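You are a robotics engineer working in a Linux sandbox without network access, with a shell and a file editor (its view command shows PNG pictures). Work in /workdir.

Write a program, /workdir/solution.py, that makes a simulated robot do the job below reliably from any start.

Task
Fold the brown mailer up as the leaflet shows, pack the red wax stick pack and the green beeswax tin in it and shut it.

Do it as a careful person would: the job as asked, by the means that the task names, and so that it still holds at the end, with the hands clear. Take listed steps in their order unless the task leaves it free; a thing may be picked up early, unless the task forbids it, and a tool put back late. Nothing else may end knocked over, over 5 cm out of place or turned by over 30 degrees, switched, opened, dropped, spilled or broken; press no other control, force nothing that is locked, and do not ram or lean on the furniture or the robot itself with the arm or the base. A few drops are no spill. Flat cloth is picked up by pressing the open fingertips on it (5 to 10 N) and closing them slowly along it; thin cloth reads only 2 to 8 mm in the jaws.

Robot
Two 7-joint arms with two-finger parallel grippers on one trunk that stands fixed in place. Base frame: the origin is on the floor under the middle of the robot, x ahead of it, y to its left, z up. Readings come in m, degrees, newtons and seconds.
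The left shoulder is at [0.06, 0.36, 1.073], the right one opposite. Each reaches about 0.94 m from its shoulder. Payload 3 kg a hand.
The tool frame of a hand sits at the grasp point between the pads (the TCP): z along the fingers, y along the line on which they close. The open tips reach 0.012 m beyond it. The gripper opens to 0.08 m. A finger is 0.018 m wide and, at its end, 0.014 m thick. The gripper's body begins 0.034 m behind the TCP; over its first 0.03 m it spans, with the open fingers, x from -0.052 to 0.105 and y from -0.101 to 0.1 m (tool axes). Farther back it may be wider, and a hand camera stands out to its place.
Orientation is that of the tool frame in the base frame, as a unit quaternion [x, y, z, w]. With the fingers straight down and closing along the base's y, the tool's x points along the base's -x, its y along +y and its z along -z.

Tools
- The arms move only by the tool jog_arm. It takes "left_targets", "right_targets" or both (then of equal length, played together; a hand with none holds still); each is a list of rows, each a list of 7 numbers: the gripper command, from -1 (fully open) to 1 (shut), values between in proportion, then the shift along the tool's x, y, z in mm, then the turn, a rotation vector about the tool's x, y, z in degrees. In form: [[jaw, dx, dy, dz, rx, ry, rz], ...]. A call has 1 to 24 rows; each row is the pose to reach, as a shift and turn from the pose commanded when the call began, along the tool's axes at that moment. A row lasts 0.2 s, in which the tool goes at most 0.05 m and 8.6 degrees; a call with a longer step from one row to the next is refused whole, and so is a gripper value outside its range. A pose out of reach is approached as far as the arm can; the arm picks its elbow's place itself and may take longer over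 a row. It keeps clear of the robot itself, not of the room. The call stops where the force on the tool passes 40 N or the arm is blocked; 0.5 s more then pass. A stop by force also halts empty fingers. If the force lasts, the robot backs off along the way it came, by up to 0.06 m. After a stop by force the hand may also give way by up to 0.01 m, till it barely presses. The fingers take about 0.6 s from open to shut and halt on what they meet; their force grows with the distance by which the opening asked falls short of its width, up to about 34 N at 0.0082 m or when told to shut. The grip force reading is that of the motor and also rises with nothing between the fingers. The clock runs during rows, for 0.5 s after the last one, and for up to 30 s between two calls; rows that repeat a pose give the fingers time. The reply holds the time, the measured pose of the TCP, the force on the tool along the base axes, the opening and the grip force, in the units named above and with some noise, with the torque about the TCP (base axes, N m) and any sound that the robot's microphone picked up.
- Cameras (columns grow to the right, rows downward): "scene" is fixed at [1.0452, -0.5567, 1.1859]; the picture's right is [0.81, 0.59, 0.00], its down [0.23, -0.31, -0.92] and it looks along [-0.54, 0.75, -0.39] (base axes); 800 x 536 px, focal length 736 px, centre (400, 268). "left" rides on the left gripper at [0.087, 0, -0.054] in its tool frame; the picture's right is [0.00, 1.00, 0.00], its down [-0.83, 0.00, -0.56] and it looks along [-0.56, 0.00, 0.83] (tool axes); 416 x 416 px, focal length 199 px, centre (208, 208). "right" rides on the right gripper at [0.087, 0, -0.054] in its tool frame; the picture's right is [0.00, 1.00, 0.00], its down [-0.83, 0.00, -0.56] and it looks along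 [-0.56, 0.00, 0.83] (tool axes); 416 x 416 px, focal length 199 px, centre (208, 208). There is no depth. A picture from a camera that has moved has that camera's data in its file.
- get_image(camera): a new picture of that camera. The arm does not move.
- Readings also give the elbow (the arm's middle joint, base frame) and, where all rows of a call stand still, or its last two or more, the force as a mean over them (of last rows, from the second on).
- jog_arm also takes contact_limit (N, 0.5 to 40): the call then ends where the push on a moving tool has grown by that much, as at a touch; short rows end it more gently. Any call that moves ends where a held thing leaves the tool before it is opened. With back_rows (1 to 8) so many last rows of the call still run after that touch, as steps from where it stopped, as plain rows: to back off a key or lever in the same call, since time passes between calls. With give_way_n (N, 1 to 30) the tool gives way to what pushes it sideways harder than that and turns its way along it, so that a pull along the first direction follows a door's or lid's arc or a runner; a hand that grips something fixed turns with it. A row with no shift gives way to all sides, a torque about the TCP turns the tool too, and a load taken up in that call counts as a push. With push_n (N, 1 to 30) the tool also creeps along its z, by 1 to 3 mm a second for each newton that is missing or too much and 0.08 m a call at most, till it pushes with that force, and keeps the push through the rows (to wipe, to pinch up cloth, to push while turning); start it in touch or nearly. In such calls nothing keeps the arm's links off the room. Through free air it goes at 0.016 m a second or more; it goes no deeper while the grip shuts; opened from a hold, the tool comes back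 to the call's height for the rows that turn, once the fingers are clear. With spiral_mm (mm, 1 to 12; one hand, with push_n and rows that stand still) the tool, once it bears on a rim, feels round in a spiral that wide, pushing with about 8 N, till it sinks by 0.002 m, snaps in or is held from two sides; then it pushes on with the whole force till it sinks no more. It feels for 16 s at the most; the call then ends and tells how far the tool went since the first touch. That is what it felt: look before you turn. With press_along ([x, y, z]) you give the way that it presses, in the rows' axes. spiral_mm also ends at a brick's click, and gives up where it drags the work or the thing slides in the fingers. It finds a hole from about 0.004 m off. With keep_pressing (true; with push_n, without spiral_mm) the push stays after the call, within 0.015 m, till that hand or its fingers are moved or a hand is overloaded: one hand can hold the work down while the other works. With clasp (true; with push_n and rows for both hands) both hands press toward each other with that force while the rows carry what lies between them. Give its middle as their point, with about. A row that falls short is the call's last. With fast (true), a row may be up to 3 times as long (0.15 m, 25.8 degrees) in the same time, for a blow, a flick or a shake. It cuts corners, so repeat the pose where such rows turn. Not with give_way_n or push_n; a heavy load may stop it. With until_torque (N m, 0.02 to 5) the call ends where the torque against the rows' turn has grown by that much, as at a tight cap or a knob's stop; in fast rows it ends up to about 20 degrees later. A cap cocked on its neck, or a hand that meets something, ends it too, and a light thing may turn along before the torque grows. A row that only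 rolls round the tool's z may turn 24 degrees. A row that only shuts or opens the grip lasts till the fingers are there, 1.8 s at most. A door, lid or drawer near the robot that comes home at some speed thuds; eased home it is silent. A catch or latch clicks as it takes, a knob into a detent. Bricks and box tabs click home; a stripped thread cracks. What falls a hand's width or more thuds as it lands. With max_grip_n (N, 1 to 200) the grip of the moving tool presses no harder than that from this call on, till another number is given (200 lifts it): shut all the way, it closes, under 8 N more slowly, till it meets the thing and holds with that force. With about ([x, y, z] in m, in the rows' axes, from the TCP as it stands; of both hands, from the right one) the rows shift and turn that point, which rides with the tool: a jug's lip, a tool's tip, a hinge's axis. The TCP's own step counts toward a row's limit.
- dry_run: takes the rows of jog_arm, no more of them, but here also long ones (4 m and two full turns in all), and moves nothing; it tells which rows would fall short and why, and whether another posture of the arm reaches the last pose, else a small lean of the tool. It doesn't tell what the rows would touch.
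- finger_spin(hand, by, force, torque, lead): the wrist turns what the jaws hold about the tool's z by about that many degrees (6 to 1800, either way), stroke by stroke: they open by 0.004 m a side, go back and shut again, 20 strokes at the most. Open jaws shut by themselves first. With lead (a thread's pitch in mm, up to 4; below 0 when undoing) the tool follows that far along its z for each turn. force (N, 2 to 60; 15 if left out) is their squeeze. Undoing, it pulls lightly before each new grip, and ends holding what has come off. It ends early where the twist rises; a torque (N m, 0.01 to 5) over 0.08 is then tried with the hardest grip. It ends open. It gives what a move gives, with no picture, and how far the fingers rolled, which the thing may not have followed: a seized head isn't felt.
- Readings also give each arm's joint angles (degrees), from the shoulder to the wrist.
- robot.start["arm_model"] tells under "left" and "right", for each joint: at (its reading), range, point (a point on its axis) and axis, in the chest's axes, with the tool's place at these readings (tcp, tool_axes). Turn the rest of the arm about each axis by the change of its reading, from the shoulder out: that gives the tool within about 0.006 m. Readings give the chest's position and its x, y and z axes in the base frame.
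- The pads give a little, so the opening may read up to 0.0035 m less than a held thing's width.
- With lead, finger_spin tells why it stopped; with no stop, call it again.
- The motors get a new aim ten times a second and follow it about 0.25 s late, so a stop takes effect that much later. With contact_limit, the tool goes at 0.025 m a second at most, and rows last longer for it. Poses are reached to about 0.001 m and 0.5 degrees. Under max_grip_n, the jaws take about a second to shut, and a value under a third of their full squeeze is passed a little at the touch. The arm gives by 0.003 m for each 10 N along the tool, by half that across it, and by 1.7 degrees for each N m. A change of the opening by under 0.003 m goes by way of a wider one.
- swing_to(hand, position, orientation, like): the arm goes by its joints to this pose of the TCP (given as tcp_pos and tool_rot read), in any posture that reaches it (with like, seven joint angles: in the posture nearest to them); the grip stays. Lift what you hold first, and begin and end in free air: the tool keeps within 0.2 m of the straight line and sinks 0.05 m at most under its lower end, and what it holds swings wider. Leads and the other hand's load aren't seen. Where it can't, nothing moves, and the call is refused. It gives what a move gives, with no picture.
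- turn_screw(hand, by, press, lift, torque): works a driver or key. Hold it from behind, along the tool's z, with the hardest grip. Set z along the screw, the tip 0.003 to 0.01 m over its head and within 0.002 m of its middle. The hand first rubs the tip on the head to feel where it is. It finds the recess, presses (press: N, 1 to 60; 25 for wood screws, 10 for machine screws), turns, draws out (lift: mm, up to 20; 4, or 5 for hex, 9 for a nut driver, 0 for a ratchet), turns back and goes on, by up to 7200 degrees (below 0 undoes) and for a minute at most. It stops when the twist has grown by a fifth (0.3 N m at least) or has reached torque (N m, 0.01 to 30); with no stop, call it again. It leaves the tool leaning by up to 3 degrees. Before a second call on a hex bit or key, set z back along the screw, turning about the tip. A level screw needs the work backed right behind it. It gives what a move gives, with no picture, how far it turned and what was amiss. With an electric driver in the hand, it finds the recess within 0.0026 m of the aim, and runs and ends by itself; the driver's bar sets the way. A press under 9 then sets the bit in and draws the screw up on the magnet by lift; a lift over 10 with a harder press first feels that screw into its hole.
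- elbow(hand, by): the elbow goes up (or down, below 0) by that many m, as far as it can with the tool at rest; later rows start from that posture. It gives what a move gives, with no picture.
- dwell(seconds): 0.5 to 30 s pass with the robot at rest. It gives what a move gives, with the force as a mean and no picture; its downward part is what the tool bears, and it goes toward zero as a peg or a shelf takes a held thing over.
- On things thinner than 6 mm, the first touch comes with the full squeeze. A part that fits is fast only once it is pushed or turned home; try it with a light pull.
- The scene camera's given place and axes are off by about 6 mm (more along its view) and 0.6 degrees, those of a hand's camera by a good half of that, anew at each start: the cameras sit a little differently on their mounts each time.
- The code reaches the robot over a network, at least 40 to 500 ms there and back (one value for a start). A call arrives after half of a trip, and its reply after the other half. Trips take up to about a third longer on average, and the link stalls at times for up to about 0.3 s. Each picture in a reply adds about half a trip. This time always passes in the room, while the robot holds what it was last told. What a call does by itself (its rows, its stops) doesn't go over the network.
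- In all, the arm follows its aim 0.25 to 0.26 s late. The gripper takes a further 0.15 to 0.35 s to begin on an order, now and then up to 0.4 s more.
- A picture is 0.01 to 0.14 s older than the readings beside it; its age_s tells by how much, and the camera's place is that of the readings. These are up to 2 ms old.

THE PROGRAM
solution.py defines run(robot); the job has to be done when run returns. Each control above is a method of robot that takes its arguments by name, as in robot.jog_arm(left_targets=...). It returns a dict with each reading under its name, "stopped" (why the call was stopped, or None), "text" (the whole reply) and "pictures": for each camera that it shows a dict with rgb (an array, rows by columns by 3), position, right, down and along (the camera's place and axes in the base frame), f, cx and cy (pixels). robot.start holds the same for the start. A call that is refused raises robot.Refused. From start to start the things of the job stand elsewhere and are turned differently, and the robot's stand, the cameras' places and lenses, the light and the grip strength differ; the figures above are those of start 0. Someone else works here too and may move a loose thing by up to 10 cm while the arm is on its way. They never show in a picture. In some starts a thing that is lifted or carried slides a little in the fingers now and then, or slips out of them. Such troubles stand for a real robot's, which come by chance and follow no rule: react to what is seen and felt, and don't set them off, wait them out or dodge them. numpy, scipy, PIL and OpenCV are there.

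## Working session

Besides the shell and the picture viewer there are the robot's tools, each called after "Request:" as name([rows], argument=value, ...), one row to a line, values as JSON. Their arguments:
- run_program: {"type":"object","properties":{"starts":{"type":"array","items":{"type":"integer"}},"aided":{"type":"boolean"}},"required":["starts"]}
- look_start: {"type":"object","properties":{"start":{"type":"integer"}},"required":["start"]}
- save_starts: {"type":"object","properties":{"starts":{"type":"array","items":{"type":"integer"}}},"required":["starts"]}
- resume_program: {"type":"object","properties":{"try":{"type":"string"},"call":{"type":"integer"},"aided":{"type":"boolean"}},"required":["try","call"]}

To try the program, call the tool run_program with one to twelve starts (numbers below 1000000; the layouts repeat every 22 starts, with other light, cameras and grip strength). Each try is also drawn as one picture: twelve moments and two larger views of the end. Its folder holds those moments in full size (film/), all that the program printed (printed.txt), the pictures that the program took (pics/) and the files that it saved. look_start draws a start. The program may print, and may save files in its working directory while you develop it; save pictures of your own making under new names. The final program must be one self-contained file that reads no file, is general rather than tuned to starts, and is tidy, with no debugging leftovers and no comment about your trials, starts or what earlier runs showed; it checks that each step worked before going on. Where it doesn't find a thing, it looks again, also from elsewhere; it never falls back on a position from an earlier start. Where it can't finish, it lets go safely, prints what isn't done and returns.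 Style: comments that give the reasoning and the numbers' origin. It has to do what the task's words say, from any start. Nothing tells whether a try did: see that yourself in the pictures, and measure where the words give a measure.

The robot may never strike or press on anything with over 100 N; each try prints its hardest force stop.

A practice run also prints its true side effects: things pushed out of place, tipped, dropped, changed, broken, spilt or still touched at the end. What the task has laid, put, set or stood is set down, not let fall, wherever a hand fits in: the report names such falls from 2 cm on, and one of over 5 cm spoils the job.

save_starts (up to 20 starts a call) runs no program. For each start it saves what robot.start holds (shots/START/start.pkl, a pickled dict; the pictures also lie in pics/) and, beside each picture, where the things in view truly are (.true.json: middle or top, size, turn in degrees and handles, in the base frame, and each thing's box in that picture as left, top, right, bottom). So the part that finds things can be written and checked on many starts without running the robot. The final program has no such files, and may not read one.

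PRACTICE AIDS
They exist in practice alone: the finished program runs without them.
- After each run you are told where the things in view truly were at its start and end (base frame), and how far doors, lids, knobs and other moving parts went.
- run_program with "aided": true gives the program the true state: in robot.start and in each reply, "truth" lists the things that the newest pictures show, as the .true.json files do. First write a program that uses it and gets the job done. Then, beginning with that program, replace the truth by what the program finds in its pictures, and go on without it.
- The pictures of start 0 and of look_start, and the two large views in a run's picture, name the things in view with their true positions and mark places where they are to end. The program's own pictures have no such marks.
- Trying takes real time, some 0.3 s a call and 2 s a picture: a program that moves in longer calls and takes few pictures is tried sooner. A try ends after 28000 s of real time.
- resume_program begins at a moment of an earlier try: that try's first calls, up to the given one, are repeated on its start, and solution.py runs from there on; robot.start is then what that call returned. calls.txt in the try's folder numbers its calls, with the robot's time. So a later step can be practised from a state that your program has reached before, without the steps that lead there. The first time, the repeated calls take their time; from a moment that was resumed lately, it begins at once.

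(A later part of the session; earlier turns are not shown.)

```bash
cd /workdir; ls; wc -l src/*.py dev/*.py; df -h /workdir | tail -1; nproc; free -g
```

```text
__pycache__
dev
pics
runs
shots
solution.py
src
start0
   138 src/a_geometry.py
    94 src/b_shapes.py
   251 src/c_sight.py
   454 src/d_robot.py
   567 src/e_steps.py
   145 src/f_places.py
    15 src/g_track.py
   353 src/h_job.py
    82 dev/arm.py
    44 dev/card.py
    45 dev/dbg.py
    25 dev/e1.py
    18 dev/e2.py
     7 dev/ed.py
    76 dev/exp.py
    28 dev/exp_main.py
    52 dev/fake.py
   240 dev/fold.py
   148 dev/fold_v2.py
    19 dev/lay.py
   107 dev/lib0.py
    94 dev/main.py
    64 dev/plan.py
    24 dev/reach.py
   157 dev/rig.py
     6 dev/sol_main.py
     7 dev/t1.py
     8 dev/t10.py
    11 dev/t2.py
     8 dev/t3.py
     7 dev/t4.py
    15 dev/t5.py
    30 dev/t6.py
    16 dev/t7.py
    13 dev/t8.py
     7 dev/t9.py
    20 dev/tp.py
    27 dev/tv.py
     8 dev/v1.py
     9 dev/v2.py
    10 dev/v3.py
    52 dev/virt.py
    15 dev/viz.py
  3516 total
/dev/vda        252G  2.7G   79G   4% /
2
               total        used        free      shared  buff/cache   available
Mem:               3           0           3           0           0           3
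Swap:              0           0           0
```

```bash
cd /workdir; cat src/a_geometry.py src/b_shapes.py
```

```text
"""Folds the brown mailer, packs the wax sticks and the beeswax in it and shuts it.

Lengths are in mm, angles in degrees, forces in N. A hand's pose is that of the middle of its
fingertips' end. The mailer's frame B lies on the table under the middle of its base, with X to the
right and Y toward the lid; m = -1 stands for its left side and m = +1 for its right.

The card springs back by about 40 % of a bend, so every crease is bent well past the angle at which
it is to rest. The blank slides at under 1 N, so one hand holds it down while the other folds.
"""
import functools
import itertools
import re

import cv2
import numpy as np
from scipy.ndimage import map_coordinates
from scipy.spatial.transform import Rotation

A = np.array
HANDS = ('left', 'right')
TABLE = 740.0  # height of the table top in the base frame
CARD = 3.0     # thickness of the card; its creases turn about its middle


class Stop(Exception):
    """The job can't go on."""


class Amiss(Exception):
    """A step didn't go as planned; after a look it may be tried again."""


# ---------------------------------------------------------------------------------------------
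# Geometry
# ---------------------------------------------------------------------------------------------

def sd(a):
    return np.sin(np.radians(a))


def cd(a):
    return np.cos(np.radians(a))


def wrap(a, period=360):
    return (a + period / 2) % period - period / 2


def other(hand):
    return HANDS[hand == 'left']


def unit(v):
    return v / np.sqrt((v * v).sum(-1, keepdims=True))


def cross(a, b):
    return a[..., [1, 2, 0]] * b[..., [2, 0, 1]] - a[..., [2, 0, 1]] * b[..., [1, 2, 0]]


def T(p=(0, 0, 0), R=None):
    M = np.eye(4)
    M[:3, 3] = p
    if R is not None:
        M[:3, :3] = R
    return M


def rot_x(a):
    return A([[1, 0, 0], [0, cd(a), -sd(a)], [0, sd(a), cd(a)]])


def rot_z(a):
    return A([[cd(a), -sd(a), 0], [sd(a), cd(a), 0], [0, 0, 1]])


def axes(z, x):
    """The rotation with this z axis whose x axis is nearest to x."""
    z = unit(A(z, float))
    x = unit(A(x, float) - z * (z @ x))
    return np.column_stack([x, cross(z, x), z])


def inv(M):
    return T(-M[:3, :3].T @ M[:3, 3], M[:3, :3].T)


def apply(M, points):
    return np.asarray(points) @ M[:3, :3].T + M[:3, 3]


def on_table(x, y, yaw):
    return T((x, y, TABLE), rot_z(yaw))


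def yaw_of(M):
    return np.degrees(np.arctan2(M[1, 0], M[0, 0]))


def up(M, z):
    return T((0, 0, z)) @ M


def lerp(a, b, t):
    turn = Rotation.from_matrix(a[:3, :3].T @ b[:3, :3]).as_rotvec()
    return T(a[:3, 3] * (1 - t) + b[:3, 3] * t, a[:3, :3] @ Rotation.from_rotvec(t * turn).as_matrix())


def gap(a, b):
    """Distance and angle between two poses."""
    cos = np.clip((np.sum(a[:3, :3] * b[:3, :3]) - 1) / 2, -1, 1)
    return np.linalg.norm(a[:3, 3] - b[:3, 3]), np.degrees(np.arccos(cos))


def grid(xs, ys, z=0.0):
    X, Y = np.meshgrid(xs, ys, indexing='ij')
    return np.stack([X, Y, np.full(X.shape, float(z))], -1)


def clearance(a, b):
    """Least gap between two sets of spheres (rows x, y, z, radius)."""
    p, q = a[..., :3], b[..., :3].swapaxes(-1, -2)
    squares = (p * p).sum(-1, keepdims=True) + (q * q).sum(-2, keepdims=True) - 2 * p @ q
    return (np.sqrt(np.abs(squares)) - a[..., 3:] - b[..., None, :, 3]).min()


def block_gap(blocks, balls):
    """Least gap between spheres and blocks; a block is a frame and its half sizes."""
    if not blocks:
        return np.inf
    F, half = map(A, zip(*blocks))
    balls = balls.reshape(-1, 4)
    p = np.abs((balls[:, :3] - F[:, None, :3, 3]) @ F[:, :3, :3]) - half[:, None]
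    return (np.linalg.norm(np.maximum(p, 0), axis=-1) + np.minimum(p.max(-1), 0) - balls[:, 3]).min()


def carried(M, balls):
    return np.concatenate([apply(M, balls[..., :3]), balls[..., 3:]], -1)
from a_geometry import *  #DEV


# ---------------------------------------------------------------------------------------------
# Shapes of the things, as measured in pictures of them
# ---------------------------------------------------------------------------------------------

def rectangle(half_width, length, far_half_width=None):
    far = far_half_width or half_width
    return [(-half_width, 0), (half_width, 0), (far, length), (-far, length)]


TABLE_HALF = A([305, 285])
LEAFLET_SLOPE = 73
EAR = [(3.5, 0), (59, 0), (59, 22), (43.5, 47), (3.5, 47)]  # (along its crease, out from it)
WING = [(3, 0), (93, 0), (78, 38), (63, 51), (53, 51), (32, 43), (10, 28)]
TUCK = [(-71.5, 0), (71.5, 0), (71.5, 32), (65, 47.5), (49.5, 54), (-49.5, 54), (-65, 47.5), (-71.5, 32)]


class Thing:
    """A thing made of convex slabs, placed by the numbers in `state` (missing ones are 0)."""

    def __init__(self, name, x=0.0, y=0.0, yaw=0.0):
        self.name = name
        self.state = dict(x=x, y=y, yaw=yaw)

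    def __getitem__(self, key):
        return self.state.get(key, 0.0)

    @property
    def pose(self):
        return on_table(self['x'], self['y'], self['yaw'])

    @property
    def shape(self):
        return {k: a for k, a in self.state.items() if k not in ('x', 'y', 'yaw')}

    def put_at(self, M):
        self.state.update(x=M[0, 3], y=M[1, 3], yaw=yaw_of(M))

    def blocks(self):
        """A block (frame, half sizes) round each slab."""
        out = []
        for F, outline, thickness in self.slabs().values():
            lo, hi = np.min(outline, 0), np.max(outline, 0)
            out.append((F @ T((*(lo + hi) / 2, 0)), A([*(hi - lo) / 2, thickness / 2])))
        return out


class Mailer(Thing):
    colour = 'brown'

    def slabs(self):
        """Each panel's frame lies on its crease, y across the panel and z toward its inner face."""
        out = {}

        def panel(name, parent, at, direction, outline):
            F = parent @ T((*at, 0), rot_z(direction) @ rot_x(self[name]))
            out[name] = F, outline, CARD
            return F

        # `tilt` raises the base about the back crease, as when the blank rests on its back wall.
        base = self.pose @ T((0, 51.5, CARD / 2), rot_x(-self['tilt'])) @ T((0, -51.5, 0))
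        out['base'] = base @ T((0, -51.5, 0)), rectangle(88.3, 103), CARD
        front = panel('front', base, (0, -51.5), 180, rectangle(85, 60))
        back = panel('back', base @ T((0, 51.5, 0), rot_x(self['tilt'])), (0, 0), 0, rectangle(85, 60.8))
        lid = panel('lid', back, (0, 60.8), 0, rectangle(77, 99.7))
        panel('tuck', lid, (0, 99.7), 0, TUCK)
        for m in (-1, 1):
            for end, wall in ((-1, front), (1, back)):
                s = m * end
                panel(('ear', m, end), wall, (85 * s, 0), -90 * s, [(-s * a, b) for a, b in EAR])
            panel(('wing', m), lid, (77 * m, 0), -90 * m, [(-m * a, b) for a, b in WING])
            outer = panel(('outer', m), base, (88.3 * m, 0), -90 * m, rectangle(53, 61.1))
            top = panel(('top', m), outer, (0, 61.1), 0, rectangle(50, 6.7))
            panel(('inner', m), top, (0, 6.7), 0, rectangle(48, 58, 45.5))
        return out


class Good(Thing):
    """A flat item; `z` is the height of its underside over the table."""

    def __init__(self, name, colour, outline, height, width):
        super().__init__(name)
        self.colour, self.outline, self.height, self.width = colour, outline, height, width

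    def slabs(self):
        return {'body': (up(self.pose, self['z'] + self.height / 2), self.outline, self.height)}


def make_goods():
    circle = [(27.2 * cd(a), 27.2 * sd(a)) for a in range(0, 360, 20)]
    return (Good('the wax stick pack', 'red', [(-45, -22), (45, -22), (45, 22), (-45, 22)], 17, 44),
            Good('the beeswax tin', 'green', circle, 18, 54))
```

```bash
cd /workdir; cat src/c_sight.py
```

```text
from b_shapes import *  #DEV


# ---------------------------------------------------------------------------------------------
# Sight
# ---------------------------------------------------------------------------------------------

class Camera:
    """What is learnt about a camera: its colour cast and how it really sits on its mount."""

    def __init__(self, name):
        self.name = name
        self.grey = None
        self.error = np.zeros(6)  # shift (mm) and turn (degrees) in the camera's own axes
        # The spread of that error, from the robot's description.
        self.spread = A([5, 5, 8, .5, .5, .5]) * (1 if name == 'scene' else .6)


class View:
    """One picture, with the spheres of the robot that may stand in its way."""

    def __init__(self, camera, picture, balls):
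        self.camera, self.balls = camera, balls
        self.given = T(A(picture['position']) * 1000, A([picture[k] for k in ('right', 'down', 'along')]).T)
        self.f, self.centre = picture['f'], A([picture['cx'], picture['cy']]) - .5
        rgb = cv2.GaussianBlur(np.asarray(picture['rgb'], np.float32), (0, 0), .7)
        self.size = rgb.shape[:2]
        if camera.grey is None:
            # In front of the robot, what is brightest in blue is the grey table.
            uv, seen = self.project(grid(np.arange(350, 750, 8), np.arange(-250, 250, 8), TABLE).reshape(-1, 3))
            px = rgb[tuple(np.round(uv[seen]).astype(int).T[::-1])]
            px = px[px[:, 2] >= np.percentile(px[:, 2], 70)]
            camera.grey = np.median(px / px.mean(1, keepdims=True), 0)
        r, g, b = np.moveaxis(rgb / camera.grey, 2, 0)
        warm, red = (r - b) / (r + b + 8), (r - g) / (r + g + 8)
        # Scaled so that the table gives 0 and the thing 1: (warm, red) is about (.21, .085) for the
        # card, (.4, .3) for the pack and (0, -.16) for the tin.
        self.maps = dict(brown=np.clip((warm - 3 * np.maximum(red - .16, 0)) / .21, -.3, 1.4),
                         red=np.clip((red - .45 * np.maximum(warm, 0)) / .13, 0, 1.3),
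                         green=np.clip(-red / .15, 0, 1.3),
                         light=np.log(r + g + b + 8), warm=warm)

    def pose(self, error=None):
        e = self.camera.error if error is None else error
        return self.given @ T(e[:3], Rotation.from_rotvec(np.radians(e[3:])).as_matrix())

    def project(self, points, error=None):
        """Pixels (column, row) of the points, and which of them fall inside the picture."""
        p = apply(inv(self.pose(error)), points)
        uv = self.centre + self.f * p[..., :2] / np.maximum(p[..., 2:], 1)
        return uv, (p[..., 2] > 15) & (uv > 1).all(-1) & (uv < A(self.size[::-1]) - 2).all(-1)

    def visible(self, points):
        uv, seen = self.project(points)
        eye = self.pose()[:3, 3]
        rays = np.asarray(points)[seen] - eye
        reach = np.linalg.norm(rays, axis=1, keepdims=True)
        to = self.balls[:, :3] - eye
        along = (rays / reach) @ to.T
        blocked = (along > 0) & (along < reach) & ((to ** 2).sum(1) - along ** 2 < (self.balls[:, 3] + 4) ** 2)
        seen[seen] = ~blocked.any(1)
        return uv, seen

    def mask(self, slabs):
        """The pixels that the slabs cover."""
        mask = np.zeros(self.size, np.uint8)
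        for F, outline, thickness in slabs:
            hull = apply(F, [(*q, z * thickness / 2) for q in np.vstack([rim(outline, 30)[0], outline]) for z in (-1, 1)])
            hull = hull[apply(inv(self.pose()), hull)[:, 2] > 15]
            if len(hull) > 2:
                px = np.clip(self.project(hull)[0], -4000, 4000)
                cv2.fillConvexPoly(mask, cv2.convexHull(np.round(px * 4).astype(np.int32)), 1, shift=2)
        return mask

    def read(self, name, uv):
        return map_coordinates(self.maps[name], [uv[..., 1], uv[..., 0]], order=1, mode='nearest')

    def at(self, name, points):
        """A map's values where the points show; nan where they don't."""
        uv, seen = self.visible(points)
        return np.where(seen, self.read(name, uv), np.nan)


def pooled(values, empty=0.0):
    """Mean over the first axis that passes over nan."""
    count = np.isfinite(values).sum(0)
    return np.where(count, np.nansum(values, 0) / np.maximum(count, 1), empty)


def rim(outline, spacing):
    """Points along a convex outline, and the outward normal at each."""
    a = A(outline, float)
    points, normals = [], []
    for p, q in zip(a, np.roll(a, -1, 0)):
        n = A([q[1] - p[1], p[0] - q[0]]) / np.linalg.norm(q - p)
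        count = max(1, round(np.linalg.norm(q - p) / spacing))
        points += [p + (q - p) * (k + .5) / count for k in range(count)]
        normals += [n * np.sign(n @ (p - a.mean(0)))] * count
    return A(points), A(normals)


def contour(view, slabs, spacing):
    """Where the thing's silhouette should lie in a view.

    Gives for each point on it the number of its slab, its place in that slab's frame, its pixel and
    the outward direction in the picture."""
    eye = view.pose()[:3, 3]
    mask = view.mask(slabs)
    found = []
    for i, (F, outline, thickness) in enumerate(slabs):
        p, n = rim(outline, spacing)
        e = apply(inv(F), eye)
        for z in (-1, 1):
            # An edge bounds a slab's image where just one of the two faces that meet in it shows.
            edge = (((e[:2] - p) * n).sum(1) > 0) != (z * e[2] > thickness / 2)
            local = np.c_[p[edge], np.full(edge.sum(), z * thickness / 2)]
            tangent = np.c_[-n[edge, 1], n[edge, 0], np.zeros(edge.sum())]
            found.append((np.full(len(local), i), local, apply(F, local), tangent @ F[:3, :3].T))
    index, local, world, tangent = (np.concatenate(k) for k in zip(*found))
    uv, seen = view.visible(world)
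    normal = (view.project(world + tangent)[0] - uv)[:, ::-1] * (1, -1)
    normal /= np.linalg.norm(normal, axis=1, keepdims=True) + 1e-9
    inside = [map_coordinates(mask, (uv + k * normal).T[::-1], order=0, mode='nearest') for k in (-5, -2.5, 2.5, 5)]
    behind, ahead = inside[0] + inside[1], inside[2] + inside[3]
    normal[ahead == 2] *= -1
    keep = seen & (np.abs(behind.astype(int) - ahead) == 2)
    return index[keep], local[keep], uv[keep], normal[keep]


def colour_step(view, colour, uv, normal, reach):
    """How far out along each normal the colour really ends (nan where it doesn't within reach)."""
    t = np.arange(-reach - 4, reach + 4.5, .5)
    profile = view.read(colour, uv[:, None] + t[:, None] * normal[:, None])
    total = np.cumsum(profile, 1)
    inner, outer = (total[:, 7:-9] - total[:, :-16]) / 7, (total[:, 15:-1] - total[:, 8:-8]) / 7
    t = t[8:-8]
    step = np.where(inner > .55, inner - outer, 0)
    best = np.argmax(step * (1 - .3 * (t / reach) ** 2), 1)
    rows = np.arange(len(uv))
    peak = step[rows, best]
    near = np.maximum(step - .6 * peak[:, None], 0) * (np.abs(t - t[best, None]) < 3)
    return np.where((peak > .4) & (np.abs(t[best]) < reach), near @ t / (near.sum(1) + 1e-9), np.nan)


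def fit(thing, views, spread, reaches=(14, 9, 6, 4, 4), calibrate=False):
    """Lay the thing's silhouette on the edges of its colour, by least squares.

    spread: the numbers of its state that are free, with how far off each may be. reaches: how far
    (mm) edges are sought in each round. With calibrate the cameras' errors are found along with it.
    Returns the share of the expected edge points that were found and fit, and their number."""
    keys = list(spread)
    cameras = list({v.camera.name: v.camera for v in views}.values()) if calibrate else []
    sigma = np.concatenate([[spread[k] for k in keys]] + [c.spread for c in cameras])
    first = np.concatenate([[thing[k] for k in keys]] + [np.zeros(6) for _ in cameras])
    for reach in reaches:
        slabs = list(thing.slabs().values())
        frames = [A([F for F, _, _ in slabs])]
        for k in keys:
            thing.state[k] = thing[k] + .1
            frames.append(A([F for F, _, _ in thing.slabs().values()]))
            thing.state[k] -= .1
        rows, misses, good, expected = [np.diag(1 / sigma)], [], 0, 0
        now = np.concatenate([[thing[k] for k in keys]] + [c.error for c in cameras])
        misses.append((first - now) / sigma)
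        for v in views:
            index, local, uv, normal = contour(v, slabs, 8 if len(slabs) > 1 else 4)
            if len(uv) < 6:
                continue
            world = [np.einsum('nij,nj->ni', F[index, :3, :3], local) + F[index, :3, 3] for F in frames]
            scale = v.f / np.median(np.linalg.norm(world[0] - v.pose()[:3, 3], axis=1))  # px per mm
            miss = colour_step(v, thing.colour, uv, normal, max(3, round(reach * scale)))
            moved = [v.project(w)[0] for w in world[1:]]
            for c in cameras:
                moved += [v.project(world[0], c.error + .1 * d)[0] if c is v.camera else uv for d in np.eye(6)]
            # Edges err alike along their length, so each point counts with a generous 2 px and 1 mm.
            ok = np.isfinite(miss)
            weight = 1 / (2 + scale) / np.hypot(1, miss[ok] / (.25 * max(3, reach * scale))) ** 2
            rows.append(np.stack([((q - uv) * normal).sum(1) for q in moved], 1)[ok] / .1 * weight[:, None])
            misses.append(miss[ok] * weight)
            good += (np.abs(miss[ok]) < 1 + scale).sum()
            expected += len(uv)
        now += np.linalg.lstsq(np.vstack(rows), np.concatenate(misses), rcond=None)[0]
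        thing.state.update(zip(keys, now))
        for c, error in zip(cameras, now[len(keys):].reshape(-1, 6)):
            c.error = error
    return good / max(expected, 1), good


def search(views, colour, points, weights, yaws, cell, around=(600, 0), within=550):
    """Slide and turn a pattern over the table: (how well it fits the colour at best, the pose).

    The pattern is a set of points that should show the colour (weight > 0) or not (weight < 0)."""
    half = int(np.linalg.norm(points[:, :2], axis=1).max() / cell) + 1
    xs, ys = (c + cell * np.arange(-half - within // cell, half + within // cell + 1) for c in around)
    levels = {z: pooled(np.minimum([v.at(colour, grid(xs, ys, TABLE + z)) for v in views], 1) - .4).astype(np.float32)
              for z in set(points[:, 2])}
    best = -np.inf, None
    for yaw in yaws:
        cells = np.round(points @ rot_z(yaw).T / cell).astype(int)[:, :2] + half
        match = 0
        for z, plan in levels.items():
            kernel, level = np.zeros((2 * half + 1,) * 2, np.float32), points[:, 2] == z
            np.add.at(kernel, tuple(cells[level].T), weights[level])
            match = match + cv2.matchTemplate(plan, kernel, cv2.TM_CCORR)
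        i, j = np.unravel_index(match.argmax(), match.shape)
        if match[i, j] > best[0]:
            best = match[i, j], on_table(xs[i + half], ys[j + half], yaw)
    return best[0] / weights[weights > 0].sum(), best[1]


def pattern_of(thing, spacing, band):
    """The plan of a flat thing as a pattern: +1 on it, -1 in a band round it."""
    slabs = [(inv(thing.pose) @ F, outline, thickness) for F, outline, thickness in thing.slabs().values()]
    corners = [apply(F, np.c_[outline, np.zeros(len(outline))])[:, 1::-1] for F, outline, _ in slabs]
    half = int((np.abs(np.vstack(corners)).max() + band) / spacing) + 1
    plan = np.zeros((2 * half + 1,) * 2, np.uint8)
    for c in corners:
        cv2.fillConvexPoly(plan, np.round((c / spacing + half) * 8).astype(np.int32), 1, shift=3)
    weights = 2. * plan - cv2.dilate(plan, np.ones((2 * round(band / spacing) + 1,) * 2))
    steps = np.arange(-half, half + 1) * spacing
    return grid(steps, steps, .8 * slabs[0][2])[weights != 0], weights[weights != 0]


def find_leaflet(views):
    """The pose of the leaflet's foot. Its board shows three rows of three brown drawings."""
    board = grid(np.arange(-204, 205, 6), np.arange(0, 271, 15)).reshape(-1, 3)
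    dx, dy = wrap(board[:, 0], 137), wrap(board[:, 1] - 45, 90)
    drawn = np.hypot(dx / np.where(board[:, 1] < 90, 50, 34), dy / 32) < 1
    pattern = board @ rot_x(LEAFLET_SLOPE).T, np.where(drawn, 1., -.5)
    _, M = search(views, 'brown', *pattern, range(-190, 11, 5), 14)
    return search(views, 'brown', *pattern, yaw_of(M) + np.arange(-5, 6), 4, M[:2, 3], 24)


def find_table(views, leaflet, things):
    """The pose of the middle of the table top. The leaflet stands at its back, about square to it."""
    for v in views:
        light = v.maps['light']
        level = np.nanmedian(v.at('light', apply(leaflet, grid(np.arange(-200, 200, 8), np.arange(-300, -20, 8))))
                             [v.at('brown', apply(leaflet, grid(np.arange(-200, 200, 8), np.arange(-300, -20, 8)))) < .3])
        speckle = cv2.medianBlur(np.abs(cv2.GaussianBlur(light, (0, 0), 1) - cv2.GaussianBlur(light, (0, 0), 4)), 5)
        speckle = cv2.GaussianBlur(speckle, (0, 0), 2)
        top = np.clip(1.6 - np.abs(light - level) / .5 - np.abs(v.maps['warm']) / .2 - speckle / .02, 0, 1)
        for thing in things:
            top[cv2.dilate(v.mask(thing.slabs().values()), np.ones((13, 13))) > 0] = 1
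        top[v.mask([(leaflet @ T(R=rot_x(LEAFLET_SLOPE)), rectangle(215, 310), 10)]) > 0] = np.nan
        v.maps['table'] = top
    points = grid(*(np.arange(-h - 45, h + 46, 10) for h in TABLE_HALF)).reshape(-1, 3)
    out = (np.abs(points[:, :2]) - TABLE_HALF).max(1)
    weights = np.where(out > 0, -1., np.where(out > -50, 1., .3))
    return search(views, 'table', points, weights, yaw_of(leaflet) + np.arange(-12, 13, 1.5), 5,
                  apply(leaflet, (0, -165, 0))[:2], 140)
```

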